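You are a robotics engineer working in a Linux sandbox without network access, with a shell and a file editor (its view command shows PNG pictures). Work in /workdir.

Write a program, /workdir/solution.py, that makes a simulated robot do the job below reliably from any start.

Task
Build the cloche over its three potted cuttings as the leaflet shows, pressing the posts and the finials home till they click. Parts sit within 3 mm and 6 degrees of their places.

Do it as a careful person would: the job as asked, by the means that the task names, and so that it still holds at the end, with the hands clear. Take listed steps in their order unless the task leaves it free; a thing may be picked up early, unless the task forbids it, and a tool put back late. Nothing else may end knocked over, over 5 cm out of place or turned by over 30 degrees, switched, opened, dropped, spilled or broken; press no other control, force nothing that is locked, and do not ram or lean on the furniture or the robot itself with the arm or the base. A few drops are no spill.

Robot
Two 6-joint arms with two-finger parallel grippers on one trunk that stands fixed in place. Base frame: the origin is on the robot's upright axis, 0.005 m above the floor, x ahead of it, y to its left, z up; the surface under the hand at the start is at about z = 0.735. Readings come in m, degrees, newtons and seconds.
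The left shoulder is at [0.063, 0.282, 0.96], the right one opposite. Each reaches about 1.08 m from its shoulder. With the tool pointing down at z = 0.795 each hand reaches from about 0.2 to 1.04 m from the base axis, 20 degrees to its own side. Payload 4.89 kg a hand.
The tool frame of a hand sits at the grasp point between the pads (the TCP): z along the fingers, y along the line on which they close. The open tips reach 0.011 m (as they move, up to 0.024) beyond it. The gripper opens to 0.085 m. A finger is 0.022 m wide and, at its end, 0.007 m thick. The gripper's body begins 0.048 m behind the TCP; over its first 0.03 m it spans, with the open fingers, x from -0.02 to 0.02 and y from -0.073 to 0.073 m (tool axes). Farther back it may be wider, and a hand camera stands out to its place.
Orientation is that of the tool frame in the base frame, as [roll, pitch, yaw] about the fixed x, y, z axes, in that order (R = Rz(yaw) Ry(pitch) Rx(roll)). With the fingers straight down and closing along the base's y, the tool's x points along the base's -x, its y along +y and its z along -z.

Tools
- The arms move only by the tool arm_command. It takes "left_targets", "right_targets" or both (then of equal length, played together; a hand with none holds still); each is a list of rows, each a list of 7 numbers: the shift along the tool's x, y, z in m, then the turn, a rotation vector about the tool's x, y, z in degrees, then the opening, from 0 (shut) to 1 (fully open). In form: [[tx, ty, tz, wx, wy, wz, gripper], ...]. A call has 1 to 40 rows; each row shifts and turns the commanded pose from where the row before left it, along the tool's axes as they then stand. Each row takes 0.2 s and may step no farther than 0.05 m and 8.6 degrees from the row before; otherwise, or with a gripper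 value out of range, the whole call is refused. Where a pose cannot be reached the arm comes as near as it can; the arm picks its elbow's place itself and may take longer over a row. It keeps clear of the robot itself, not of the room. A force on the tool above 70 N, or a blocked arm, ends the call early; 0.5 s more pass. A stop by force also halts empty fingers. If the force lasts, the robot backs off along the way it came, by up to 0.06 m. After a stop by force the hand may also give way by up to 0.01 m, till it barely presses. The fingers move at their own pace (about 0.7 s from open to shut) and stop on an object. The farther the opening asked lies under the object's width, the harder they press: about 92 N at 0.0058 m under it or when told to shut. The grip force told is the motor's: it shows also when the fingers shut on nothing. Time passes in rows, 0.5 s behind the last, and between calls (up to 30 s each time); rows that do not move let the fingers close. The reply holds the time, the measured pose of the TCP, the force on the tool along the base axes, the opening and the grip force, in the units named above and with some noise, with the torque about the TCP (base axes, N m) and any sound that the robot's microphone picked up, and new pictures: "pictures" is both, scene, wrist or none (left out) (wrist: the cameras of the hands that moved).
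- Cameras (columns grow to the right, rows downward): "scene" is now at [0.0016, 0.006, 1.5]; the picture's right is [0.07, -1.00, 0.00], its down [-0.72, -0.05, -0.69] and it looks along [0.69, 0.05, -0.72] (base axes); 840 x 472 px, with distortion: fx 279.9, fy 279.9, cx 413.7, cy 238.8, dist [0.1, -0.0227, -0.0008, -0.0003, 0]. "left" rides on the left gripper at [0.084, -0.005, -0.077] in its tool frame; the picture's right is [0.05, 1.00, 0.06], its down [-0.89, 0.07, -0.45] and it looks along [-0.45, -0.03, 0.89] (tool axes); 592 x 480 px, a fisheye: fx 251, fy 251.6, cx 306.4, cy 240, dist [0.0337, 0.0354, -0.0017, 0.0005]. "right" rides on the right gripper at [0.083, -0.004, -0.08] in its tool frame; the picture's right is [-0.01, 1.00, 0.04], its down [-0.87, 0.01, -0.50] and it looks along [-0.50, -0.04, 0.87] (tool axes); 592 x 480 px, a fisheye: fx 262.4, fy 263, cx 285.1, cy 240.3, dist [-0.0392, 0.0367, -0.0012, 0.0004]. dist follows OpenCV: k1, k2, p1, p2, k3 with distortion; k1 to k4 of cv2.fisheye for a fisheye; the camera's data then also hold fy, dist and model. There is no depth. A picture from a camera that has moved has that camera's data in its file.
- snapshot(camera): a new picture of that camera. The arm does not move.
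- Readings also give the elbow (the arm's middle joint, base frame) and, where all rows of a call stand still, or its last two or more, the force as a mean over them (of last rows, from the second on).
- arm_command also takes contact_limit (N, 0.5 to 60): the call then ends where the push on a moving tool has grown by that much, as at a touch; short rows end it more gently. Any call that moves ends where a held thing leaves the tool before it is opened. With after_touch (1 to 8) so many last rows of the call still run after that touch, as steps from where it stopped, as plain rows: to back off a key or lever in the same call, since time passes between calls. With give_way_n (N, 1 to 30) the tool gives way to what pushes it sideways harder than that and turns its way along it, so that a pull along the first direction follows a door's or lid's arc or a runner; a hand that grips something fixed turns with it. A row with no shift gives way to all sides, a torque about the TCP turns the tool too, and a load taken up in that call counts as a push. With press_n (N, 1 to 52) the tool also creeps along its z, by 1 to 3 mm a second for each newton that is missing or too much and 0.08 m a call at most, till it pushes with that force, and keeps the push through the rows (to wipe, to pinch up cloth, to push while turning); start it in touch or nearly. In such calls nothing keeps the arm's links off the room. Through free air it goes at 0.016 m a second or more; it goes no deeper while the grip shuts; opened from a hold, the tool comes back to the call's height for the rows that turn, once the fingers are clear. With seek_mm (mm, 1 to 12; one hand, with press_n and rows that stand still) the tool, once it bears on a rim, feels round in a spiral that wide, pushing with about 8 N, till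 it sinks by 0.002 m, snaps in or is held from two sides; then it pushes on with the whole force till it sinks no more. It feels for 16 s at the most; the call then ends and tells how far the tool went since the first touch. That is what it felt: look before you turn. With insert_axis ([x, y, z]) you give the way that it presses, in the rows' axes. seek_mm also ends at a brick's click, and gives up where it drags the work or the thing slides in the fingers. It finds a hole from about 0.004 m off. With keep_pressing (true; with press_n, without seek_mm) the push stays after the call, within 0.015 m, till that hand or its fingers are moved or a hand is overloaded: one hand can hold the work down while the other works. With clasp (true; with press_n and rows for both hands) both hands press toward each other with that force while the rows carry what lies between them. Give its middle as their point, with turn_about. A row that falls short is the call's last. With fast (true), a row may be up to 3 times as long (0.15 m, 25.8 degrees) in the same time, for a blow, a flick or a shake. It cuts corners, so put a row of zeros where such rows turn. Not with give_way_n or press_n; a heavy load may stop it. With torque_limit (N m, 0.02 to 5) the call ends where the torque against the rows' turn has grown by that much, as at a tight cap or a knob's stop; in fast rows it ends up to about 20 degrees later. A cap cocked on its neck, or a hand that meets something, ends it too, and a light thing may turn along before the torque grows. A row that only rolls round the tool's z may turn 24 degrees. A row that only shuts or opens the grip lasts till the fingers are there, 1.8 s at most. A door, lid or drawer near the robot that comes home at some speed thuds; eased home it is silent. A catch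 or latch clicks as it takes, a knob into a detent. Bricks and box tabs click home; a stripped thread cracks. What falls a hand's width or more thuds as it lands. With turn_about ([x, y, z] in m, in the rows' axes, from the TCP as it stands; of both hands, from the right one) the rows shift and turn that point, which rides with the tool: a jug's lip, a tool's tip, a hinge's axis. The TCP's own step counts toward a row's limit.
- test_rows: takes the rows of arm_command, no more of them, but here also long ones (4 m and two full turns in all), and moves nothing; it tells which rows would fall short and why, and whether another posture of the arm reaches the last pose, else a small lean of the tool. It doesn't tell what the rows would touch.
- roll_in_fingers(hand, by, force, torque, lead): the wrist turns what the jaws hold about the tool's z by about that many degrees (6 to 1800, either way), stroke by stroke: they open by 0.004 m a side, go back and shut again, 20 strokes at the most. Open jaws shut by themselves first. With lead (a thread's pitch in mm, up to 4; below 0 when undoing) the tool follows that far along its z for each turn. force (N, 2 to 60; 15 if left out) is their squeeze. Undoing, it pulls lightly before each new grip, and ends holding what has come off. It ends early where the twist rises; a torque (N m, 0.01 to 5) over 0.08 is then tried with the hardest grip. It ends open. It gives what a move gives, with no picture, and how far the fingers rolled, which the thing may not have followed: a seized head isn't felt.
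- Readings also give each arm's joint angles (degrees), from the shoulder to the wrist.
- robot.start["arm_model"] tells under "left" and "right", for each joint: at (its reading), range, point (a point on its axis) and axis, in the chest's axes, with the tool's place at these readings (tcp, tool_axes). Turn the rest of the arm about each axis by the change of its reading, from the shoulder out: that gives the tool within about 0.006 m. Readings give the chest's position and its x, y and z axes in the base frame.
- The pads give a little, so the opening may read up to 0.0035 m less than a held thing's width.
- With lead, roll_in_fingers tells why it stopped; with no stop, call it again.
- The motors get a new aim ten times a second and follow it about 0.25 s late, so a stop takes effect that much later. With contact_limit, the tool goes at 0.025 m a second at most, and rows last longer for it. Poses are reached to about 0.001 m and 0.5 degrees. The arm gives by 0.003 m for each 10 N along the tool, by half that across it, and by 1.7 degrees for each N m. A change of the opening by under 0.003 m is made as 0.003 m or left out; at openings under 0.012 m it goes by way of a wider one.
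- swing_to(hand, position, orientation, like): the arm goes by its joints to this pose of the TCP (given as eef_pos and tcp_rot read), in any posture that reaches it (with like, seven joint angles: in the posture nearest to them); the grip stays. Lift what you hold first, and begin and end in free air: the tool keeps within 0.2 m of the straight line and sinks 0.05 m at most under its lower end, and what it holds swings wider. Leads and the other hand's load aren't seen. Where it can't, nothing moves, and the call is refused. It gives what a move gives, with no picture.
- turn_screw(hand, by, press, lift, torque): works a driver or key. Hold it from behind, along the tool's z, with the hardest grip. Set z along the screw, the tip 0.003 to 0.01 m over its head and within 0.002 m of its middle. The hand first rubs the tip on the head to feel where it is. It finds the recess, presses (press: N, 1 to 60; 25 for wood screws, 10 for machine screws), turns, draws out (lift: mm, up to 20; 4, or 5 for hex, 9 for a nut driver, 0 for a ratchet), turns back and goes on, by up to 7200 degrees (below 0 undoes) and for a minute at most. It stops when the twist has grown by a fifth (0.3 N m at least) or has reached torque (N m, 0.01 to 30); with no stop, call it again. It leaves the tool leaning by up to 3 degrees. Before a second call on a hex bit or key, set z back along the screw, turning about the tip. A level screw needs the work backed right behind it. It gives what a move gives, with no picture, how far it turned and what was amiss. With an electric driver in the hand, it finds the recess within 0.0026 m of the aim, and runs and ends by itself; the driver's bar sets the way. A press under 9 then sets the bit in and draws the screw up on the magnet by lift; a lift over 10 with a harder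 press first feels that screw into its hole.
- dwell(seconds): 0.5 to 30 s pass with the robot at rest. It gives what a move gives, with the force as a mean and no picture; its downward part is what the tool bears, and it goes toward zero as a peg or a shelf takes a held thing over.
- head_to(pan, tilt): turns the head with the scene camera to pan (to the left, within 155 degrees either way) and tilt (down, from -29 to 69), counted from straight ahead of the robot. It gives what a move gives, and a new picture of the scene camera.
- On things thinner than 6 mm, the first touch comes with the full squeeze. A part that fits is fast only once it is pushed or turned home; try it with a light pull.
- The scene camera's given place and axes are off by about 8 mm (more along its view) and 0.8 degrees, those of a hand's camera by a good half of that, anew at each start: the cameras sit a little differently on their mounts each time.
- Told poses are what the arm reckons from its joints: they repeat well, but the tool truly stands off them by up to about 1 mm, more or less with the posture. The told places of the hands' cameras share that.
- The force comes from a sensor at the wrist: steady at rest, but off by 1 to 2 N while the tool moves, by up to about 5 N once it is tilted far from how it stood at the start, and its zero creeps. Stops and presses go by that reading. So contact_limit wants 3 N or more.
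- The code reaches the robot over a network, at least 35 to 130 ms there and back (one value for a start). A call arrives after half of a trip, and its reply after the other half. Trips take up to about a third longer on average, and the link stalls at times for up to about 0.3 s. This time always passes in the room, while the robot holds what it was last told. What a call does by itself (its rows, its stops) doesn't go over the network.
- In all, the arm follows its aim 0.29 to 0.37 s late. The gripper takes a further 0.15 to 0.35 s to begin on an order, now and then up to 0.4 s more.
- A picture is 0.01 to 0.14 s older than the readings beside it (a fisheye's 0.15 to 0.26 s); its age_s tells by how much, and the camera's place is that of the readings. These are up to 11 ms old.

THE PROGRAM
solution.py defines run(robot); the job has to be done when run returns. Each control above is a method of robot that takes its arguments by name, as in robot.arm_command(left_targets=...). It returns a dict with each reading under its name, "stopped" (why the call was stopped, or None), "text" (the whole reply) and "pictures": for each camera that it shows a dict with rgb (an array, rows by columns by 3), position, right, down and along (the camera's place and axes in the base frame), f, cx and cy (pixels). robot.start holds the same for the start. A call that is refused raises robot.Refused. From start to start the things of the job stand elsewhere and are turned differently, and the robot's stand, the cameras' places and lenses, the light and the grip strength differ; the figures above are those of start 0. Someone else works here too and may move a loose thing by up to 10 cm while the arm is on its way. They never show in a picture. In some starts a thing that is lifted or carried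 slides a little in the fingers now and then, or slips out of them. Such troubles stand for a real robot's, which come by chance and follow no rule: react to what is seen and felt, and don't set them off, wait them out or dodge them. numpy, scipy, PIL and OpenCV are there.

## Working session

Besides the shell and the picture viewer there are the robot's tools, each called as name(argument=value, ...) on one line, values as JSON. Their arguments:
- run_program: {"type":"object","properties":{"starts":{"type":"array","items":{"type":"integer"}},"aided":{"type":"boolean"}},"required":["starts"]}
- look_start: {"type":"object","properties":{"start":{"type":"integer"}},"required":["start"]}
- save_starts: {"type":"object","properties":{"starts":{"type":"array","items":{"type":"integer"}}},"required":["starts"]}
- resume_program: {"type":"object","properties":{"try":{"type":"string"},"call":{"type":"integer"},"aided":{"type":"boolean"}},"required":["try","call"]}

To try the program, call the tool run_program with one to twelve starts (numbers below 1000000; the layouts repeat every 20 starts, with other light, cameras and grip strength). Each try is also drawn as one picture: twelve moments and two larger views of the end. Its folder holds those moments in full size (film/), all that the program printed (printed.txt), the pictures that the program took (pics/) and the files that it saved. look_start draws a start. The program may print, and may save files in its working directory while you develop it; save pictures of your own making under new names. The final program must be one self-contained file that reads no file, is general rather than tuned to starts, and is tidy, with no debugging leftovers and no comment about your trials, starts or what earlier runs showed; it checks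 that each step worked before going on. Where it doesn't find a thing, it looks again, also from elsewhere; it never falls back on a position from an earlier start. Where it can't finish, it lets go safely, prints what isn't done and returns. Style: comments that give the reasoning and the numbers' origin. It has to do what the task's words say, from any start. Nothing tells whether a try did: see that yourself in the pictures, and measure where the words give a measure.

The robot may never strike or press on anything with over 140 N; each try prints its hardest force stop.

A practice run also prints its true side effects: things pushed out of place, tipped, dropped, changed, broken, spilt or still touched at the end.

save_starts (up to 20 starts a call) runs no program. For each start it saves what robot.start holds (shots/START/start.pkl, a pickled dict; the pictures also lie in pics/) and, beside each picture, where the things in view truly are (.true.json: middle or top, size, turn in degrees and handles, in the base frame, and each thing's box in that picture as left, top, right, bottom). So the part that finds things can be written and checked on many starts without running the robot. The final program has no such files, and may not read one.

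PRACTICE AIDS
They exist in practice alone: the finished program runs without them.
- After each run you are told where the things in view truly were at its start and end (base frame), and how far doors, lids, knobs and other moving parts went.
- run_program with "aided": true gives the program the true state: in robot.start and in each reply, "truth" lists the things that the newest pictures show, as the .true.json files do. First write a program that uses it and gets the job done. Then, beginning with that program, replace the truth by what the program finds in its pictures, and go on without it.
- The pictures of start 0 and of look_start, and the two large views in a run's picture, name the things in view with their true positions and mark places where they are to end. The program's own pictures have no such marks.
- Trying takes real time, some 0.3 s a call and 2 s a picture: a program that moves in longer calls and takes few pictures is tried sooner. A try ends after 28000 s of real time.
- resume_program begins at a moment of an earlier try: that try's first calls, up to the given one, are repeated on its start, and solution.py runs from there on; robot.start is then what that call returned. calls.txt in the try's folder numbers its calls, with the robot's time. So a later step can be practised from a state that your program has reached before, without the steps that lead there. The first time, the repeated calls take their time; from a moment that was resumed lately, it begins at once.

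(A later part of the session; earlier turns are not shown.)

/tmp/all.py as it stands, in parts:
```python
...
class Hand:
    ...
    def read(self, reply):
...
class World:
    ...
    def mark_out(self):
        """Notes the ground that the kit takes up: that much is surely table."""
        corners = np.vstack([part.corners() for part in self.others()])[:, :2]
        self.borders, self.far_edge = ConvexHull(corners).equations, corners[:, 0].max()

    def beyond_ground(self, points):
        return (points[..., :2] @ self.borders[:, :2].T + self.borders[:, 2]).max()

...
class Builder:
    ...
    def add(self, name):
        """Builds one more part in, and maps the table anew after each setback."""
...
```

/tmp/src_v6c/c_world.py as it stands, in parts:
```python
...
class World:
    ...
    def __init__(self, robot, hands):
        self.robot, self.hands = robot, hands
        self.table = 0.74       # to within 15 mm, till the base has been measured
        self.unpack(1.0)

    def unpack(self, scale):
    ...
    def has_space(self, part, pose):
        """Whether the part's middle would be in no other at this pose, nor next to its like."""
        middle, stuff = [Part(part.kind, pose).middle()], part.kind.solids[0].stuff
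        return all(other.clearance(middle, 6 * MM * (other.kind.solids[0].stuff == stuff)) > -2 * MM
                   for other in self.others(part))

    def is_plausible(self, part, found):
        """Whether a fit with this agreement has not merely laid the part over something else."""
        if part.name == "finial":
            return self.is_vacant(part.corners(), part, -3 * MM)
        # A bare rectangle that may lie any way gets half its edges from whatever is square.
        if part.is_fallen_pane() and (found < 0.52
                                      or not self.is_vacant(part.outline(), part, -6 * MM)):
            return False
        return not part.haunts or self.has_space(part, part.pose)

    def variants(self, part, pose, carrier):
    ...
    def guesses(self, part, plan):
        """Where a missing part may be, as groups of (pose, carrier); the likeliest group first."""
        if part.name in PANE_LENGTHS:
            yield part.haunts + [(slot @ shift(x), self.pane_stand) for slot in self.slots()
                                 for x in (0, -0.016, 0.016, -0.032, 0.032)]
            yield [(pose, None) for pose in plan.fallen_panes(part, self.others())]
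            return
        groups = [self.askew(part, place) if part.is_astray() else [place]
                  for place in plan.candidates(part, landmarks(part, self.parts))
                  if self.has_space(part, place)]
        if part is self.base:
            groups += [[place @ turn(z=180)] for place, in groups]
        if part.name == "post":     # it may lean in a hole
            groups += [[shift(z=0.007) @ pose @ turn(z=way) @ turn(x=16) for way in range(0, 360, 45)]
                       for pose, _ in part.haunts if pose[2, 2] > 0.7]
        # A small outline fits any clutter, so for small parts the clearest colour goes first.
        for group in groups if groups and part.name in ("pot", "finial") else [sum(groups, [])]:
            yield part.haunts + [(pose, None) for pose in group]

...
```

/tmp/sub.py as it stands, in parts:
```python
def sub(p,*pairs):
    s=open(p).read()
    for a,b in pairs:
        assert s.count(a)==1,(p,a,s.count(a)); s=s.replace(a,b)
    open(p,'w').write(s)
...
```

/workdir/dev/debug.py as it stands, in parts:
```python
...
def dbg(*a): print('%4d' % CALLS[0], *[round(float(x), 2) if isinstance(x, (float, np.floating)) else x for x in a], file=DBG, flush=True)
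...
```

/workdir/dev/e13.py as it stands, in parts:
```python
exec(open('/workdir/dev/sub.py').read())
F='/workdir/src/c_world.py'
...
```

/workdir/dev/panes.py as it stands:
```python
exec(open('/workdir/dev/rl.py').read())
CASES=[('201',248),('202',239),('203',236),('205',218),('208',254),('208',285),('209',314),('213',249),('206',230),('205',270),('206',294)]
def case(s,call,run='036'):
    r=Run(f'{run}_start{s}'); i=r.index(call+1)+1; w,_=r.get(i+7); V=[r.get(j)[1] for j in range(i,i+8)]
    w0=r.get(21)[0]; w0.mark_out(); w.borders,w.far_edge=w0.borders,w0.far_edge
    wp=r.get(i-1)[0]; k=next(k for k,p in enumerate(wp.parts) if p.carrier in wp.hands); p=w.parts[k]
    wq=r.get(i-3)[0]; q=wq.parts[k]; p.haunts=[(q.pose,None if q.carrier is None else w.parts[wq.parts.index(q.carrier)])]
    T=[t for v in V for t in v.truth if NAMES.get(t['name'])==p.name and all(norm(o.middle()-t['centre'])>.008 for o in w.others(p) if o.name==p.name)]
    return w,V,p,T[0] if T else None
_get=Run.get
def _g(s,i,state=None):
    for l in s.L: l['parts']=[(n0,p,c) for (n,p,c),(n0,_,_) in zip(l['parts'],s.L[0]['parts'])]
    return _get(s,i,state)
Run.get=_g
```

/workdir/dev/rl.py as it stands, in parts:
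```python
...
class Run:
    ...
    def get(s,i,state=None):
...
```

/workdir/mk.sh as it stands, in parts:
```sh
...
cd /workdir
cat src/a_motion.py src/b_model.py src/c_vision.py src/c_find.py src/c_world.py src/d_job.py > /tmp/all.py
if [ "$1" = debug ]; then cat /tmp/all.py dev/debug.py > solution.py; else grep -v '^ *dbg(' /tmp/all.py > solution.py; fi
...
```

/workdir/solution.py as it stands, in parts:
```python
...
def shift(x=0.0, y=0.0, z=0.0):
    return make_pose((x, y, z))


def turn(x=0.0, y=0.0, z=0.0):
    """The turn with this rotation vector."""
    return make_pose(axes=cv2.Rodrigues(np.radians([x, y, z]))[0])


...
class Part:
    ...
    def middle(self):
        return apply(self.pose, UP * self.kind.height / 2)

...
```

```bash
cd /workdir && grep -n "stock \(post\|pot\) \|SETBACK\|DROP\|FALLEN" runs/041_start240/dbg.txt | cut -c1-140 | head -70; echo; grep -n "stock pot \|SETBACK\|DROP\|FALLEN" runs/041_start251/dbg.txt | cut -c1-140 | head -40
```

```text
3:  43 stock post stand [592.6 374.5 734.2] 0.59 
7:  43 stock pot [569.   85.9 734.2] 0.6 err [ 0.  -0.9  0.8] yaw -21.0 tilt 0
8:  43 stock pot [866.8  35.5 734.2] 0.64 err [-0.8  0.5  0.8] yaw -39.0 tilt 0
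9:  43 stock pot [866.  -48.9 734.2] 0.69 err [-1.  -0.1  0.8] yaw -36.0 tilt 0
12:  43 stock post [582.9 304.8 740.9] 0.61 err [-0.9 -0.8  1.1] yaw -2.4 tilt 0
14:  43 stock post [589.5 351.4 740.9] 0.56 err [-0.5 -1.4  1.1] yaw -1.2 tilt 0
16:  43 stock post [596.7 397.7 740.9] 0.6 err [-0.7 -1.7  1.1] yaw 0.9 tilt 0
18:  43 stock post [603.1 444.1 740.9] 0.58 err [-1.1 -1.1  1.1] yaw -0.8 tilt 0
23:  55 DROP pot row 5 [740.4  43.3 956.5] from [569.8  87.9 734.2]
24:  56 SETBACK dropped
25:  77 FALLEN potted coleus cutting [866.  36. 776.] z [ 0.8 83.8] tilt 0
26:  77 FALLEN potted coleus cutting [564. 111. 754.] z [-2.2 42.8] tilt 89
27:  77 FALLEN potted coleus cutting [865. -49. 776.] z [ 0.8 83.8] tilt 0
29:  77 stock post stand [592.4 374.7 734.2] 0.58 
33:  77 stock pot [533.  138.5 752.8] 0.63 err [-0.4 -0.   0. ] yaw 0.2 tilt 89
34:  77 stock pot [866.3  35.6 734.2] 0.66 err [-0.3  0.4  0.8] yaw -39.0 tilt 0
35:  77 stock pot [865.6 -49.  734.2] 0.68 err [-0.6 -0.   0.8] yaw -36.0 tilt 0
38:  77 stock post [582.9 305.1 740.9] 0.58 err [-0.9 -1.1  1.1] yaw -1.7 tilt 0
40:  77 stock post [589.4 351.6 740.9] 0.56 err [-0.4 -1.6  1.1] yaw -0.0 tilt 0
42:  77 stock post [596.3 397.9 740.9] 0.56 err [-0.3 -1.9  1.1] yaw 0.7 tilt 0
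44:  77 stock post [602.7 444.1 740.9] 0.59 err [-0.7 -1.1  1.1] yaw -0.5 tilt 0
102: 217 DROP post row 3 [614.  285.1 978.7] from [583.8 304.3 740.9]
103: 218 SETBACK dropped
104: 239 FALLEN grooved post [696.  -6. 809.] z [  9.8 138.8] tilt 0
105: 239 FALLEN grooved post [650. 155. 809.] z [  9.8 138.8] tilt 0
106: 239 FALLEN grooved post [588. 350. 806.] z [  7.8 135.8] tilt 0
107: 239 FALLEN grooved post [580. 304. 806.] z [  7.8 135.8] tilt 0
109: 239 stock post stand [592.2 374.6 734.2] 0.56 
113: 239 stock pot [714.5 136.7 741.5] 0.57 err [-0.5 -1.7  0.5] yaw -5.6 tilt 0
114: 239 stock pot [727.5  90.  741.5] 0.58 err [-0.5  0.   0.5] yaw -41.6 tilt 0
115: 239 stock pot [740.5  43.3 741.5] 0.55 err [-0.5 -1.3  0.5] yaw -35.6 tilt 0
118: 239 stock post [1110.3 -532.1  760.6] 0.77 err [-412.5  524.5  -16.6] yaw 42.6 tilt 0 BIG
120: 239 stock post [589.5 351.5 740.9] 0.56 err [-1.5 -1.5  1.1] yaw 0.5 tilt 0
122: 239 stock post [650.7 156.1 743.5] 0.62 err [-0.7 -1.1  0.5] yaw 0.4 tilt 0
124: 239 stock post [695.9  -6.4 743.5] 0.61 err [0.1 0.4 0.5] yaw -0.6 tilt 0
143: 268 SETBACK no hand can take the post to its place
145: 287 stock post stand [591.4 373.8 734.2] 0.57 
149: 287 stock pot [714.3 136.4 741.5] 0.59 err [-0.3 -1.4  0.5] yaw -5.7 tilt 0
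150: 287 stock pot [727.4  89.7 741.5] 0.61 err [-0.4  0.3  0.5] yaw -41.7 tilt 0
151: 287 stock pot [740.5  43.  741.5] 0.55 err [-0.5 -1.   0.5] yaw -35.7 tilt 0
154: 287 stock post [1107.6 -529.7  754.6] 0.67 err [-412.3  522.8  -10.6] yaw 41.9 tilt 0 BIG
156: 287 stock post [758.8 186.1 743.5] 0.63 err [-0.8 -0.1  0.5] yaw 0.3 tilt 0
158: 287 stock post [650.5 155.7 743.5] 0.63 err [-0.5 -0.7  0.5] yaw 0.3 tilt 0
160: 287 stock post [696.   -6.6 743.5] 0.57 err [-0.   0.6  0.5] yaw -0.7 tilt 0
162: 287 SETBACK no hand can take the post to its place
164: 307 stock post stand [591.2 374.  734.2] 0.6 
168: 307 stock pot [714.2 136.9 741.5] 0.59 err [-0.2 -1.9  0.5] yaw -5.6 tilt 0
169: 307 stock pot [727.3  90.2 741.5] 0.62 err [-0.3 -0.2  0.5] yaw -41.6 tilt 0
170: 307 stock pot [740.3  43.5 741.5] 0.56 err [-0.3 -1.5  0.5] yaw -35.6 tilt 0
173: 307 stock post [1038.9 -755.8  761.3] 0.67 err [-342.9  748.6  -17.3] yaw -23.9 tilt 0 BIG
175: 307 stock post [758.7 186.5 743.5] 0.61 err [-0.7 -0.5  0.5] yaw 0.4 tilt 0
177: 307 stock post [650.4 156.2 743.5] 0.7 err [-0.4 -1.2  0.5] yaw 0.4 tilt 0
179: 307 stock post [695.8  -6.2 743.5] 0.65 err [0.2 0.2 0.5] yaw -0.6 tilt 0
181: 307 SETBACK no hand can take the post to its place
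183: 327 stock post stand [591.  374.2 734.2] 0.56 
187: 327 stock pot [714.3 136.6 741.5] 0.64 err [-0.3 -1.6  0.5] yaw -5.7 tilt 0
188: 327 stock pot [727.4  90.  741.5] 0.56 err [-0.4  0.   0.5] yaw -41.7 tilt 0
189: 327 stock pot [740.5  43.3 741.5] 0.59 err [-0.5 -1.3  0.5] yaw -35.7 tilt 0
192: 327 stock post [579.8 304.5 740.6] 0.6 err [-0.2 -0.9  1.4] yaw -3.9 tilt 0
194: 327 stock post [758.7 186.4 743.5] 0.61 err [-0.7 -0.4  0.5] yaw 0.3 tilt 0
196: 327 stock post [650.4 155.9 743.5] 0.63 err [-0.4 -0.9  0.5] yaw 0.3 tilt 0
198: 327 stock post [696.1  -6.5 743.5] 0.66 err [-0.1  0.5  0.5] yaw -0.7 tilt 0

7:  43 stock pot [452.7 273.  744.3] 0.64 err [0.3 0.  0.7] yaw -27.0 tilt 0
8:  43 stock pot [481.6 206.4 744.3] 0.66 err [0.4 0.6 0.7] yaw 28.0 tilt 0
9:  43 stock pot [765.1 118.  744.3] 0.64 err [ 0.9 -0.   0.7] yaw -9.0 tilt 0
30:  78 DROP pot row 7 [537.1 238.2 966.9] from [481.8 206.5 744.3]
31:  79 SETBACK dropped
32: 100 FALLEN potted coleus cutting [589. 216. 794.] z [ 8.7 91.7] tilt 0
33: 100 FALLEN potted coleus cutting [766. 118. 787.] z [ 0.7 83.7] tilt 0
34: 100 FALLEN potted coleus cutting [  -536. -15654. -59963.] z [-60755.3 -60659.3] tilt 41
40: 100 stock pot [588.6 216.8 751.6] 0.65 err [ 0.4 -0.8  1.4] yaw -27.0 tilt 0
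41: 100 stock pot [ 590.  -750.6  784.9] 0.43 err [171.2 827.6   6.8] yaw -2.3 tilt 0 BIG
42: 100 stock pot [765.2 118.  744.3] 0.62 err [0.8 0.  0.7] yaw -9.0 tilt 0
55: 106 SETBACK the pot is not where it was
61: 126 stock pot [588.6 216.6 751.6] 0.62 err [ 0.4 -0.6  1.4] yaw -27.0 tilt 0
62: 126 stock pot MISSING
63: 126 stock pot [764.9 118.4 744.3] 0.55 err [ 1.1 -0.4  0.7] yaw -9.0 tilt 0
81: 150 SETBACK the pot is not to be seen
82: 169 FALLEN potted coleus cutting [589. 216. 794.] z [ 8.7 91.7] tilt 0
83: 169 FALLEN potted coleus cutting [584. 264. 794.] z [ 8.7 91.7] tilt 0
84: 169 FALLEN potted coleus cutting [  -536. -15654. -59963.] z [-60755.3 -60659.3] tilt 41
90: 169 stock pot [588.6 216.7 751.6] 0.68 err [ 0.4 -0.7  1.4] yaw -27.0 tilt 0
91: 169 stock pot [ 593.7 -772.2  791.1] 0.49 err [ -5.4 946.7   6.2] yaw -19.0 tilt 0 BIG
92: 169 stock pot [582.7 264.7 751.6] 0.61 err [ 1.3 -0.7  1.4] yaw -10.0 tilt 0
105: 175 SETBACK the pot is not where it was
111: 195 stock pot [588.8 216.2 751.6] 0.63 err [ 0.2 -0.2  1.4] yaw -26.9 tilt 0
112: 195 stock pot MISSING
113: 195 stock pot [582.9 264.2 751.6] 0.63 err [ 1.1 -0.2  1.4] yaw -9.9 tilt 0
124: 195 SETBACK the pot is not to be seen
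125: 215 FALLEN potted coleus cutting [589. 216. 794.] z [ 8.7 91.7] tilt 0
126: 215 FALLEN potted coleus cutting [584. 264. 794.] z [ 8.7 91.7] tilt 0
127: 215 FALLEN potted coleus cutting [  -536. -15654. -59963.] z [-60755.3 -60659.3] tilt 41
133: 215 stock pot [588.9 216.1 751.6] 0.58 err [ 0.1 -0.1  1.4] yaw -27.0 tilt 0
134: 215 stock pot [ 560.2 -745.5  797.4] 0.47 err [ -8.7 943.6  -5.3] yaw 44.5 tilt 0 BIG
135: 215 stock pot [583.  264.1 751.6] 0.62 err [ 1.  -0.1  1.4] yaw -10.0 tilt 0
148: 221 SETBACK the pot is not where it was
154: 241 stock pot [588.5 216.5 751.6] 0.65 err [ 0.5 -0.5  1.4] yaw -27.0 tilt 0
155: 241 stock pot [ 593.6 -771.8  765.9] 0.5 err [ -9.7 946.8  23.2] yaw -13.0 tilt 0 BIG
156: 241 stock pot [582.6 264.5 751.6] 0.62 err [ 1.4 -0.5  1.4] yaw -10.0 tilt 0
169: 247 SETBACK the pot is not where it was
175: 267 stock pot [588.7 216.6 751.6] 0.62 err [ 0.3 -0.6  1.4] yaw -27.0 tilt 0
176: 267 stock pot MISSING
```

```bash
cd /workdir && export OMP_NUM_THREADS=1 && cat > dev/t_ground.py <<'E'
exec(open('/workdir/dev/panes.py').read())
import re
for f in sorted(glob.glob('/workdir/runs/0[234]*/dbg.txt')):
    L=open(f).read()
    if 'FALLEN' not in L: continue
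    try:
        r=Run(f[:-8]); w=r.get(21)[0]; w.mark_out()
    except Exception as e: print(f,'skip'); continue
    out=set()
    for m in re.finditer(r'FALLEN (.*?) \[(.*?)\] z \[(.*?)\]',L):
        p=np.array(m[2].split(),float)/1e3
        if p[2]>0.7 and w.beyond_ground(p)>0: out.add(('true',m[1],round(w.beyond_ground(p)*1e3)))
    for m in re.finditer(r'stock (.*?) \[(.*?)\] ([\d.]+) err \[(.*?)\].*BIG',L):
        p=np.array(m[2].split(),float)/1e3
        if norm(np.array(m[4].split(),float))>60: out.add(('FALSE',m[1],round(w.beyond_ground(p)*1e3),m[3]))
    if out: print(f[14:-8],sorted(out))
E
python dev/t_ground.py
```

```text
036_start209 [('true', 'long acrylic pane', 113)]
037_start232 [('true', 'brass finial', 47)]
039_start208 [('FALSE', 'long pane', -37, '0.11'), ('FALSE', 'long pane', -37, '0.17'), ('FALSE', 'long pane', -37, '0.18'), ('FALSE', 'long pane', -36, '0.11'), ('FALSE', 'long pane', -36, '0.12')]
040_start208 [('true', 'long acrylic pane', 115)]
040_start210 [('true', 'long acrylic pane', 28)]
041_start240 [('FALSE', 'post', 278, '0.67'), ('FALSE', 'post', 281, '0.77'), ('FALSE', 'post', 403, '0.67')]
041_start251 [('FALSE', 'pot', 418, '0.49'), ('FALSE', 'pot', 419, '0.47'), ('FALSE', 'pot', 426, '0.45'), ('FALSE', 'pot', 440, '0.43'), ('FALSE', 'pot', 460, '0.49'), ('FALSE', 'pot', 460, '0.5')]
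041_start254 [('true', 'potted coleus cutting', 90)]
```

```bash
cd /workdir && export OMP_NUM_THREADS=1 && cat > /tmp/e14.py <<'E'
exec(open('/workdir/dev/sub.py').read())
sub('src/c_world.py',
('''        self.table = 0.74       # to within 15 mm, till the base has been measured
''','''        self.table = 0.74       # to within 15 mm, till the base has been measured
        self.borders, self.far_edge = np.zeros((1, 3)), np.inf      # see mark_out
'''),
('''        return not part.haunts or self.has_space(part, part.pose)
''','''        # Far off the kit's ground there is no table, and too few views to tell a chance likeness.
        return not part.haunts or (self.has_space(part, part.pose)
                                   and self.beyond_ground(part.middle()) < 0.2)
'''),
('''            groups += [[shift(z=0.007) @ pose @ turn(z=way) @ turn(x=16) for way in range(0, 360, 45)]
                       for pose, _ in part.haunts if pose[2, 2] > 0.7]
''','''            groups += [[shift(z=0.007) @ pose @ turn(z=way) @ turn(x=16)]
                       for pose, _ in part.haunts if pose[2, 2] > 0.7 for way in range(0, 360, 45)]
'''))
E
python /tmp/e14.py && ./mk.sh && awk 'length>100' solution.py; python -m pyflakes solution.py 2>/dev/null; ./mk.sh debug && (echo "DROPS, ROWS = ('short pane','long pane'), [1,2,2,3,3,4,5,7]"; cat dev/drop5.py; echo "STEPS = STEPS[:4]") >> solution.py; tail -3 solution.py
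```

```text
1983 solution.py
2048 solution.py
    _take(w, V)
World.take_stock = _taking
STEPS = STEPS[:4]
```

run_program(starts=[201,202,203,205,208,210,213,216], aided=true)

```text
start 201: the program ran to its end; ended at 853 s after 423 calls; force stops 0; side effects: none; picture: runs/042_start201/film.png
truly, at the start (base frame, m): cloche base middle [0.64, 0.061, 0.742], turned -74.0 degrees; potted coleus cutting middle [0.509, 0.057, 0.771], turned 30.0 degrees; potted coleus cutting middle [0.832, 0.034, 0.771], turned 126.0 degrees; potted coleus cutting middle [0.688, -0.358, 0.771], turned -86.0 degrees; short acrylic pane middle [0.602, 0.305, 0.787], turned -76.0 degrees; short acrylic pane middle [0.634, 0.312, 0.787], turned 104.0 degrees; long acrylic pane middle [0.666, 0.32, 0.787], turned 104.0 degrees; long acrylic pane middle [0.699, 0.328, 0.787], turned 104.0 degrees; cloche top frame middle [0.581, -0.207, 0.737], turned -102.0 degrees; cloche roof middle [0.792, -0.191, 0.768], turned -173.0 degrees; grooved post middle [0.519, 0.365, 0.8], turned -102.0 degrees; grooved post middle [0.516, 0.319, 0.8], turned 134.0 degrees; grooved post middle [0.513, 0.273, 0.8], turned -68.0 degrees; grooved post middle [0.51, 0.227, 0.8], turned -151.0 degrees; brass finial middle [0.579, -0.37, 0.738], turned 144.0 degrees; brass finial middle [0.529, -0.045, 0.738], turned -60.0 degrees
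truly, at the end (base frame, m): cloche base middle [0.641, 0.061, 0.742], turned -74.0 degrees; potted coleus cutting middle [0.655, 0.015, 0.779], turned -74.0 degrees; potted coleus cutting middle [0.628, 0.107, 0.779], turned 68.0 degrees; potted coleus cutting middle [0.642, 0.061, 0.779], turned 22.0 degrees; short acrylic pane middle [0.665, -0.019, 0.804], turned 16.0 degrees; short acrylic pane middle [0.618, 0.14, 0.804], turned -164.0 degrees; long acrylic pane middle [0.588, 0.045, 0.804], turned 106.0 degrees; long acrylic pane middle [0.695, 0.076, 0.804], turned 106.0 degrees; cloche top frame middle [0.581, -0.207, 0.737], turned -102.0 degrees; cloche roof middle [0.792, -0.191, 0.768], turned -173.0 degrees; grooved post middle [0.564, 0.125, 0.803], turned -164.0 degrees; grooved post middle [0.671, 0.156, 0.803], turned 106.0 degrees; grooved post middle [0.611, -0.035, 0.803], turned 16.0 degrees; grooved post middle [0.718, -0.004, 0.803], turned -163.0 degrees; brass finial middle [0.579, -0.37, 0.738], turned 144.0 degrees; brass finial middle [0.649, -0.351, 0.737], turned -150.0 degrees
Setback: dropped.
Setback: dropped.
Traceback (most recent call last):
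  File "solution.py", line 2046, in run
    try: _run(robot)
         ~~~~^^^^^^^
  File "solution.py", line 1994, in run
    builder.finish()
    ~~~~~~~~~~~~~~^^
  File "solution.py", line 1984, in finish
    print("Not built in: " + ", ".join(sorted(left, key=STEPS.index)) + "." if left
                                       ~~~~~~^^^^^^^^^^^^^^^^^^^^^^^
ValueError: tuple.index(x): x not in tuple

start 202: the program ran to its end; ended at 860 s after 427 calls; force stops 0; side effects: none; picture: runs/042_start202/film.png
truly, at the start (base frame, m): cloche base middle [0.69, 0.075, 0.746], turned -70.0 degrees; potted coleus cutting middle [0.527, 0.167, 0.777], turned 39.0 degrees; potted coleus cutting middle [0.815, 0.055, 0.777], turned -98.0 degrees; potted coleus cutting middle [0.517, 0.091, 0.777], turned -38.0 degrees; short acrylic pane middle [0.667, 0.284, 0.794], turned 109.0 degrees; short acrylic pane middle [0.7, 0.296, 0.794], turned 109.0 degrees; long acrylic pane middle [0.733, 0.307, 0.794], turned 109.0 degrees; long acrylic pane middle [0.766, 0.318, 0.794], turned 109.0 degrees; cloche top frame middle [0.643, -0.184, 0.74], turned -81.0 degrees; cloche roof middle [0.84, -0.138, 0.773], turned -95.0 degrees; grooved post middle [0.509, 0.387, 0.807], turned 41.0 degrees; grooved post middle [0.51, 0.339, 0.807], turned -1.0 degrees; grooved post middle [0.512, 0.29, 0.807], turned -85.0 degrees; grooved post middle [0.513, 0.242, 0.807], turned -47.0 degrees; brass finial middle [0.784, -0.329, 0.741], turned -61.0 degrees; brass finial middle [0.634, -0.392, 0.741], turned 85.0 degrees
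truly, at the end (base frame, m): cloche base middle [0.69, 0.075, 0.746], turned -70.0 degrees; potted coleus cutting middle [0.691, 0.075, 0.784], turned -106.0 degrees; potted coleus cutting middle [0.674, 0.122, 0.784], turned -142.0 degrees; potted coleus cutting middle [0.708, 0.027, 0.784], turned -172.0 degrees; short acrylic pane middle [0.661, 0.157, 0.811], turned -160.0 degrees; short acrylic pane middle [0.72, -0.008, 0.811], turned -160.0 degrees; long acrylic pane middle [0.636, 0.054, 0.811], turned 110.0 degrees; long acrylic pane middle [0.745, 0.095, 0.811], turned 110.0 degrees; cloche top frame middle [0.643, -0.184, 0.74], turned -81.0 degrees; cloche roof middle [0.84, -0.138, 0.773], turned -95.0 degrees; grooved post middle [0.665, -0.027, 0.81], turned 20.0 degrees; grooved post middle [0.606, 0.137, 0.81], turned -71.0 degrees; grooved post middle [0.775, 0.013, 0.81], turned 20.0 degrees; grooved post middle [0.715, 0.177, 0.81], turned -70.0 degrees; brass finial middle [0.784, -0.329, 0.741], turned -61.0 degrees; brass finial middle [0.634, -0.392, 0.741], turned 85.0 degrees
Setback: the left arm was stopped: stopped in row 4 (left hand): the held thing left the tool; the commanded pose is now the measured one.
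Setback: dropped.
Setback: dropped.
Traceback (most recent call last):
  File "solution.py", line 2046, in run
    try: _run(robot)
         ~~~~^^^^^^^
  File "solution.py", line 1994, in run
    builder.finish()
    ~~~~~~~~~~~~~~^^
  File "solution.py", line 1984, in finish
    print("Not built in: " + ", ".join(sorted(left, key=STEPS.index)) + "." if left
                                       ~~~~~~^^^^^^^^^^^^^^^^^^^^^^^
ValueError: tuple.index(x): x not in tuple

start 203: the program ran to its end; ended at 788 s after 416 calls; force stops 0; side effects: none; picture: runs/042_start203/film.png
truly, at the start (base frame, m): cloche base middle [0.702, 0.115, 0.749], turned -87.0 degrees; potted coleus cutting middle [0.513, 0.02, 0.779], turned -155.0 degrees; potted coleus cutting middle [0.485, 0.122, 0.779], turned -5.0 degrees; potted coleus cutting middle [0.491, -0.345, 0.779], turned 63.0 degrees; short acrylic pane middle [0.562, 0.32, 0.797], turned 118.0 degrees; short acrylic pane middle [0.593, 0.337, 0.797], turned 118.0 degrees; long acrylic pane middle [0.624, 0.354, 0.797], turned 118.0 degrees; long acrylic pane middle [0.655, 0.37, 0.797], turned 118.0 degrees; cloche top frame middle [0.535, -0.168, 0.743], turned -92.0 degrees; cloche roof middle [0.706, -0.213, 0.776], turned -106.0 degrees; grooved post middle [0.419, 0.384, 0.81], turned -47.0 degrees; grooved post middle [0.429, 0.336, 0.81], turned -134.0 degrees; grooved post middle [0.439, 0.288, 0.81], turned 82.0 degrees; grooved post middle [0.449, 0.24, 0.81], turned -116.0 degrees; brass finial middle [0.437, -0.21, 0.744], turned -108.0 degrees; brass finial middle [0.587, -0.323, 0.744], turned -16.0 degrees
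truly, at the end (base frame, m): cloche base middle [0.704, 0.115, 0.749], turned -87.0 degrees; potted coleus cutting middle [0.704, 0.115, 0.787], turned -137.0 degrees; potted coleus cutting middle [0.701, 0.166, 0.787], turned -77.0 degrees; potted coleus cutting middle [0.707, 0.064, 0.787], turned 170.0 degrees; short acrylic pane middle [0.699, 0.204, 0.814], turned -177.0 degrees; short acrylic pane middle [0.708, 0.027, 0.814], turned -177.0 degrees; long acrylic pane middle [0.645, 0.113, 0.814], turned 93.0 degrees; long acrylic pane middle [0.763, 0.117, 0.814], turned 93.0 degrees; cloche top frame middle [0.535, -0.168, 0.743], turned -92.0 degrees; cloche roof middle [0.706, -0.213, 0.776], turned -106.0 degrees; grooved post middle [0.758, 0.206, 0.813], turned 3.0 degrees; grooved post middle [0.766, 0.03, 0.813], turned -177.0 degrees; grooved post middle [0.641, 0.201, 0.813], turned 3.0 degrees; grooved post middle [0.649, 0.025, 0.813], turned -177.0 degrees; brass finial middle [0.437, -0.21, 0.744], turned -108.0 degrees; brass finial middle [0.587, -0.323, 0.744], turned -16.0 degrees
Setback: dropped.
Setback: dropped.
Traceback (most recent call last):
  File "solution.py", line 2046, in run
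    try: _run(robot)
         ~~~~^^^^^^^
  File "solution.py", line 1994, in run
    builder.finish()
    ~~~~~~~~~~~~~~^^
  File "solution.py", line 1984, in finish
    print("Not built in: " + ", ".join(sorted(left, key=STEPS.index)) + "." if left
                                       ~~~~~~^^^^^^^^^^^^^^^^^^^^^^^
ValueError: tuple.index(x): x not in tuple

start 205: the program ran to its end; ended at 941 s after 409 calls; force stops 0; side effects: cl pane was dropped, not set down; picture: runs/042_start205/film.png
truly, at the start (base frame, m): cloche base middle [0.651, 0.129, 0.751], turned 4.0 degrees; potted coleus cutting middle [0.484, 0.111, 0.782], turned -85.0 degrees; potted coleus cutting middle [0.839, 0.043, 0.782], turned 114.0 degrees; potted coleus cutting middle [0.672, -0.04, 0.782], turned 47.0 degrees; short acrylic pane middle [0.668, 0.364, 0.799], turned 100.0 degrees; short acrylic pane middle [0.702, 0.37, 0.799], turned 100.0 degrees; long acrylic pane middle [0.737, 0.376, 0.799], turned 100.0 degrees; long acrylic pane middle [0.772, 0.382, 0.799], turned 100.0 degrees; cloche top frame middle [0.556, -0.173, 0.745], turned -88.0 degrees; cloche roof middle [0.817, -0.202, 0.778], turned 100.0 degrees; grooved post middle [0.533, 0.444, 0.813], turned 113.0 degrees; grooved post middle [0.533, 0.395, 0.813], turned -38.0 degrees; grooved post middle [0.532, 0.346, 0.813], turned -165.0 degrees; grooved post middle [0.532, 0.298, 0.813], turned 34.0 degrees; brass finial middle [0.559, -0.35, 0.746], turned -28.0 degrees; brass finial middle [0.658, -0.122, 0.746], turned -146.0 degrees
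truly, at the end (base frame, m): cloche base middle [0.653, 0.131, 0.751], turned 3.0 degrees; potted coleus cutting middle [0.603, 0.127, 0.789], turned -81.0 degrees; potted coleus cutting middle [0.704, 0.135, 0.789], turned 132.0 degrees; potted coleus cutting middle [0.653, 0.132, 0.789], turned 50.0 degrees; short acrylic pane middle [0.565, 0.125, 0.817], turned 94.0 degrees; short acrylic pane middle [0.73, 0.361, 0.817], turned -80.0 degrees; long acrylic pane middle [0.74, 0.377, 0.799], turned 100.0 degrees; long acrylic pane middle [0.772, 0.382, 0.799], turned 100.0 degrees; cloche top frame middle [0.556, -0.173, 0.745], turned -88.0 degrees; cloche roof middle [0.817, -0.202, 0.778], turned 100.0 degrees; grooved post middle [0.569, 0.067, 0.816], turned 93.0 degrees; grooved post middle [0.744, 0.078, 0.816], turned -87.0 degrees; grooved post middle [0.737, 0.195, 0.816], turned -176.0 degrees; grooved post middle [0.562, 0.184, 0.816], turned 3.0 degrees; brass finial middle [0.559, -0.35, 0.746], turned -28.0 degrees; brass finial middle [0.658, -0.122, 0.746], turned -146.0 degrees
Setback: dropped.
Setback: the short pane is not to be seen.
Setback: the short pane is not to be seen.
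Setback: no hand can take the short pane to its place.
Setback: the short pane is not to be seen.
Setback: the short pane is not to be seen.
Setback: no hand can take the short pane to its place.
Setback: no hand can take the short pane to its place.
Setback: the short pane is not to be seen.
Giving up: the short pane is not to be seen.
Traceback (most recent call last):
  File "solution.py", line 2046, in run
    try: _run(robot)
         ~~~~^^^^^^^
  File "solution.py", line 1994, in run
    builder.finish()
    ~~~~~~~~~~~~~~^^
  File "solution.py", line 1984, in finish
    print("Not built in: " + ", ".join(sorted(left, key=STEPS.index)) + "." if left
                                       ~~~~~~^^^^^^^^^^^^^^^^^^^^^^^
ValueError: tuple.index(x): x not in tuple

start 208: the program ran to its end; ended at 952 s after 491 calls; force stops 0; side effects: none; picture: runs/042_start208/film.png
truly, at the start (base frame, m): cloche base middle [0.703, 0.064, 0.762], turned -95.0 degrees; potted coleus cutting middle [0.71, 0.484, 0.792], turned -76.0 degrees; potted coleus cutting middle [0.567, 0.004, 0.792], turned -133.0 degrees; potted coleus cutting middle [0.583, -0.35, 0.792], turned -106.0 degrees; short acrylic pane middle [0.716, 0.3, 0.809], turned 71.0 degrees; short acrylic pane middle [0.749, 0.288, 0.809], turned 71.0 degrees; long acrylic pane middle [0.781, 0.277, 0.809], turned 71.0 degrees; long acrylic pane middle [0.814, 0.265, 0.809], turned 71.0 degrees; cloche top frame middle [0.599, -0.197, 0.756], turned -104.0 degrees; cloche roof middle [0.776, -0.264, 0.788], turned 44.0 degrees; grooved post middle [0.603, 0.365, 0.823], turned -137.0 degrees; grooved post middle [0.601, 0.317, 0.823], turned 125.0 degrees; grooved post middle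 [0.599, 0.268, 0.823], turned 178.0 degrees; grooved post middle [0.596, 0.22, 0.823], turned 55.0 degrees; brass finial middle [0.519, -0.327, 0.757], turned 80.0 degrees; brass finial middle [0.843, 0.031, 0.757], turned -163.0 degrees
truly, at the end (base frame, m): cloche base middle [0.701, 0.064, 0.762], turned -95.0 degrees; potted coleus cutting middle [0.706, 0.113, 0.8], turned -6.0 degrees; potted coleus cutting middle [0.701, 0.063, 0.8], turned -63.0 degrees; potted coleus cutting middle [0.696, 0.014, 0.8], turned -141.0 degrees; short acrylic pane middle [0.694, -0.023, 0.827], turned -5.0 degrees; short acrylic pane middle [0.709, 0.15, 0.827], turned -5.0 degrees; long acrylic pane middle [0.643, 0.069, 0.827], turned -95.0 degrees; long acrylic pane middle [0.759, 0.058, 0.827], turned -95.0 degrees; cloche top frame middle [0.599, -0.197, 0.756], turned -104.0 degrees; cloche roof middle [0.776, -0.264, 0.788], turned 44.0 degrees; grooved post middle [0.767, 0.146, 0.826], turned 85.0 degrees; grooved post middle [0.752, -0.028, 0.826], turned 85.0 degrees; grooved post middle [0.651, 0.155, 0.826], turned 85.0 degrees; grooved post middle [0.636, -0.018, 0.826], turned 85.0 degrees; brass finial middle [0.519, -0.327, 0.757], turned 80.0 degrees; brass finial middle [0.729, 0.448, 0.757], turned -90.0 degrees
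Setback: dropped.
Setback: dropped.
Traceback (most recent call last):
  File "solution.py", line 2046, in run
    try: _run(robot)
         ~~~~^^^^^^^
  File "solution.py", line 1994, in run
    builder.finish()
    ~~~~~~~~~~~~~~^^
  File "solution.py", line 1984, in finish
    print("Not built in: " + ", ".join(sorted(left, key=STEPS.index)) + "." if left
                                       ~~~~~~^^^^^^^^^^^^^^^^^^^^^^^
ValueError: tuple.index(x): x not in tuple

start 210: the program ran to its end; ended at 848 s after 418 calls; force stops 0; side effects: none; picture: runs/042_start210/film.png
truly, at the start (base frame, m): cloche base middle [0.795, 0.021, 0.744], turned 98.0 degrees; potted coleus cutting middle [0.583, 0.101, 0.775], turned 119.0 degrees; potted coleus cutting middle [0.59, -0.084, 0.775], turned -66.0 degrees; potted coleus cutting middle [0.576, 0.016, 0.775], turned 131.0 degrees; short acrylic pane middle [0.774, 0.269, 0.792], turned 79.0 degrees; short acrylic pane middle [0.809, 0.262, 0.792], turned 79.0 degrees; long acrylic pane middle [0.843, 0.255, 0.792], turned 79.0 degrees; long acrylic pane middle [0.878, 0.248, 0.792], turned 79.0 degrees; cloche top frame middle [0.624, -0.236, 0.738], turned -85.0 degrees; cloche roof middle [0.84, -0.227, 0.771], turned 161.0 degrees; grooved post middle [0.591, 0.344, 0.806], turned -173.0 degrees; grooved post middle [0.591, 0.295, 0.806], turned 164.0 degrees; grooved post middle [0.591, 0.246, 0.806], turned -67.0 degrees; grooved post middle [0.591, 0.197, 0.806], turned 110.0 degrees; brass finial middle [0.779, -0.447, 0.739], turned -155.0 degrees; brass finial middle [0.634, -0.382, 0.739], turned 126.0 degrees
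truly, at the end (base frame, m): cloche base middle [0.738, 0.042, 0.744], turned 99.0 degrees; potted coleus cutting middle [0.739, 0.042, 0.783], turned -21.0 degrees; potted coleus cutting middle [0.73, 0.092, 0.783], turned 34.0 degrees; potted coleus cutting middle [0.747, -0.009, 0.783], turned 66.0 degrees; short acrylic pane middle [0.752, -0.045, 0.81], turned 9.0 degrees; short acrylic pane middle [0.723, 0.129, 0.81], turned 9.0 degrees; long acrylic pane middle [0.68, 0.032, 0.81], turned -81.0 degrees; long acrylic pane middle [0.797, 0.051, 0.81], turned -81.0 degrees; cloche top frame middle [0.624, -0.236, 0.738], turned -85.0 degrees; cloche roof middle [0.84, -0.227, 0.771], turned 161.0 degrees; grooved post middle [0.665, 0.119, 0.809], turned -81.0 degrees; grooved post middle [0.782, 0.139, 0.809], turned 99.0 degrees; grooved post middle [0.811, -0.036, 0.809], turned -81.0 degrees; grooved post middle [0.694, -0.055, 0.809], turned 100.0 degrees; brass finial middle [0.779, -0.447, 0.739], turned -155.0 degrees; brass finial middle [0.634, -0.382, 0.739], turned 126.0 degrees
Setback: dropped.
Setback: dropped.
Traceback (most recent call last):
  File "solution.py", line 2046, in run
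    try: _run(robot)
         ~~~~^^^^^^^
  File "solution.py", line 1994, in run
    builder.finish()
    ~~~~~~~~~~~~~~^^
  File "solution.py", line 1984, in finish
    print("Not built in: " + ", ".join(sorted(left, key=STEPS.index)) + "." if left
                                       ~~~~~~^^^^^^^^^^^^^^^^^^^^^^^
ValueError: tuple.index(x): x not in tuple

start 213: the program ran to its end; ended at 1008 s after 427 calls; force stops 0; side effects: cl pane was dropped, not set down; picture: runs/042_start213/film.png
truly, at the start (base frame, m): cloche base middle [0.701, 0.086, 0.748], turned -99.0 degrees; potted coleus cutting middle [0.571, 0.164, 0.778], turned 20.0 degrees; potted coleus cutting middle [0.58, 0.053, 0.778], turned -93.0 degrees; potted coleus cutting middle [0.839, 0.129, 0.778], turned -85.0 degrees; short acrylic pane middle [0.752, -0.216, 0.795], turned 104.0 degrees; short acrylic pane middle [0.786, -0.207, 0.795], turned 104.0 degrees; long acrylic pane middle [0.819, -0.199, 0.795], turned 104.0 degrees; long acrylic pane middle [0.853, -0.191, 0.795], turned 104.0 degrees; cloche top frame middle [0.618, -0.144, 0.743], turned -85.0 degrees; cloche roof middle [0.828, 0.307, 0.775], turned -120.0 degrees; grooved post middle [0.611, 0.427, 0.809], turned -23.0 degrees; grooved post middle [0.621, 0.38, 0.809], turned -20.0 degrees; grooved post middle [0.631, 0.333, 0.809], turned -121.0 degrees; grooved post middle [0.641, 0.286, 0.809], turned 145.0 degrees; brass finial middle [0.547, -0.019, 0.744], turned 20.0 degrees; brass finial middle [0.791, -0.363, 0.744], turned 33.0 degrees
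truly, at the end (base frame, m): cloche base middle [0.651, 0.086, 0.748], turned -87.0 degrees; potted coleus cutting middle [0.655, 0.037, 0.786], turned -66.0 degrees; potted coleus cutting middle [0.652, 0.086, 0.786], turned 0.0 degrees; potted coleus cutting middle [0.649, 0.135, 0.786], turned 23.0 degrees; short acrylic pane middle [0.657, -0.001, 0.813], turned -177.0 degrees; short acrylic pane middle [0.752, -0.087, 0.738], turned 68.0 degrees; long acrylic pane middle [0.823, -0.199, 0.795], turned 104.0 degrees; long acrylic pane middle [0.853, -0.191, 0.795], turned 104.0 degrees; cloche top frame middle [0.615, -0.144, 0.743], turned -85.0 degrees; cloche roof middle [0.828, 0.307, 0.775], turned -120.0 degrees; grooved post middle [0.599, -0.003, 0.812], turned -87.0 degrees; grooved post middle [0.588, 0.169, 0.812], turned -87.0 degrees; grooved post middle [0.703, 0.176, 0.812], turned -176.0 degrees; grooved post middle [0.714, 0.004, 0.812], turned -176.0 degrees; brass finial middle [0.771, 0.409, 0.743], turned -120.0 degrees; brass finial middle [0.791, -0.363, 0.744], turned 33.0 degrees
Setback: dropped.
Setback: no hand can take the short pane to its place.
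Setback: no hand can take the short pane to its place.
Setback: no hand can take the short pane to its place.
Setback: no hand can take the short pane to its place.
Setback: no hand can take the short pane to its place.
Setback: no hand can take the short pane to its place.
Setback: no hand can take the short pane to its place.
Setback: no hand can take the short pane to its place.
Giving up: no hand can take the short pane to its place.
Traceback (most recent call last):
  File "solution.py", line 2046, in run
    try: _run(robot)
         ~~~~^^^^^^^
  File "solution.py", line 1994, in run
    builder.finish()
    ~~~~~~~~~~~~~~^^
  File "solution.py", line 1984, in finish
    print("Not built in: " + ", ".join(sorted(left, key=STEPS.index)) + "." if left
                                       ~~~~~~^^^^^^^^^^^^^^^^^^^^^^^
ValueError: tuple.index(x): x not in tuple

start 216: the program ran to its end; ended at 728 s after 369 calls; force stops 0; side effects: none; picture: runs/042_start216/film.png
truly, at the start (base frame, m): cloche base middle [0.793, 0.09, 0.745], turned -75.0 degrees; potted coleus cutting middle [0.641, 0.138, 0.775], turned -178.0 degrees; potted coleus cutting middle [0.887, -0.068, 0.775], turned -8.0 degrees; potted coleus cutting middle [0.624, 0.027, 0.775], turned -41.0 degrees; short acrylic pane middle [0.848, 0.332, 0.791], turned 93.0 degrees; short acrylic pane middle [0.882, 0.334, 0.791], turned 93.0 degrees; long acrylic pane middle [0.916, 0.336, 0.791], turned 93.0 degrees; long acrylic pane middle [0.95, 0.338, 0.791], turned 93.0 degrees; cloche top frame middle [0.673, -0.185, 0.739], turned -98.0 degrees; cloche roof middle [0.882, -0.226, 0.771], turned 105.0 degrees; grooved post middle [0.731, 0.46, 0.805], turned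 29.0 degrees; grooved post middle [0.737, 0.413, 0.805], turned 86.0 degrees; grooved post middle [0.742, 0.366, 0.805], turned 17.0 degrees; grooved post middle [0.747, 0.319, 0.805], turned -152.0 degrees; brass finial middle [0.737, -0.33, 0.74], turned -137.0 degrees; brass finial middle [0.677, -0.318, 0.74], turned -82.0 degrees
truly, at the end (base frame, m): cloche base middle [0.737, 0.071, 0.745], turned -74.0 degrees; potted coleus cutting middle [0.738, 0.072, 0.782], turned 93.0 degrees; potted coleus cutting middle [0.724, 0.119, 0.782], turned 53.0 degrees; potted coleus cutting middle [0.752, 0.024, 0.782], turned -146.0 degrees; short acrylic pane middle [0.715, 0.154, 0.809], turned 16.0 degrees; short acrylic pane middle [0.76, -0.011, 0.809], turned 16.0 degrees; long acrylic pane middle [0.683, 0.056, 0.809], turned 106.0 degrees; long acrylic pane middle [0.792, 0.087, 0.809], turned 106.0 degrees; cloche top frame middle [0.673, -0.185, 0.739], turned -98.0 degrees; cloche roof middle [0.882, -0.226, 0.771], turned 105.0 degrees; grooved post middle [0.815, 0.005, 0.808], turned 15.0 degrees; grooved post middle [0.769, 0.169, 0.808], turned 16.0 degrees; grooved post middle [0.659, 0.138, 0.808], turned 106.0 degrees; grooved post middle [0.706, -0.026, 0.808], turned -164.0 degrees; brass finial middle [0.737, -0.33, 0.74], turned -137.0 degrees; brass finial middle [0.677, -0.318, 0.74], turned -82.0 degrees
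Setback: dropped.
Setback: dropped.
Traceback (most recent call last):
  File "solution.py", line 2046, in run
    try: _run(robot)
         ~~~~^^^^^^^
  File "solution.py", line 1994, in run
    builder.finish()
    ~~~~~~~~~~~~~~^^
  File "solution.py", line 1984, in finish
    print("Not built in: " + ", ".join(sorted(left, key=STEPS.index)) + "." if left
                                       ~~~~~~^^^^^^^^^^^^^^^^^^^^^^^
ValueError: tuple.index(x): x not in tuple
```

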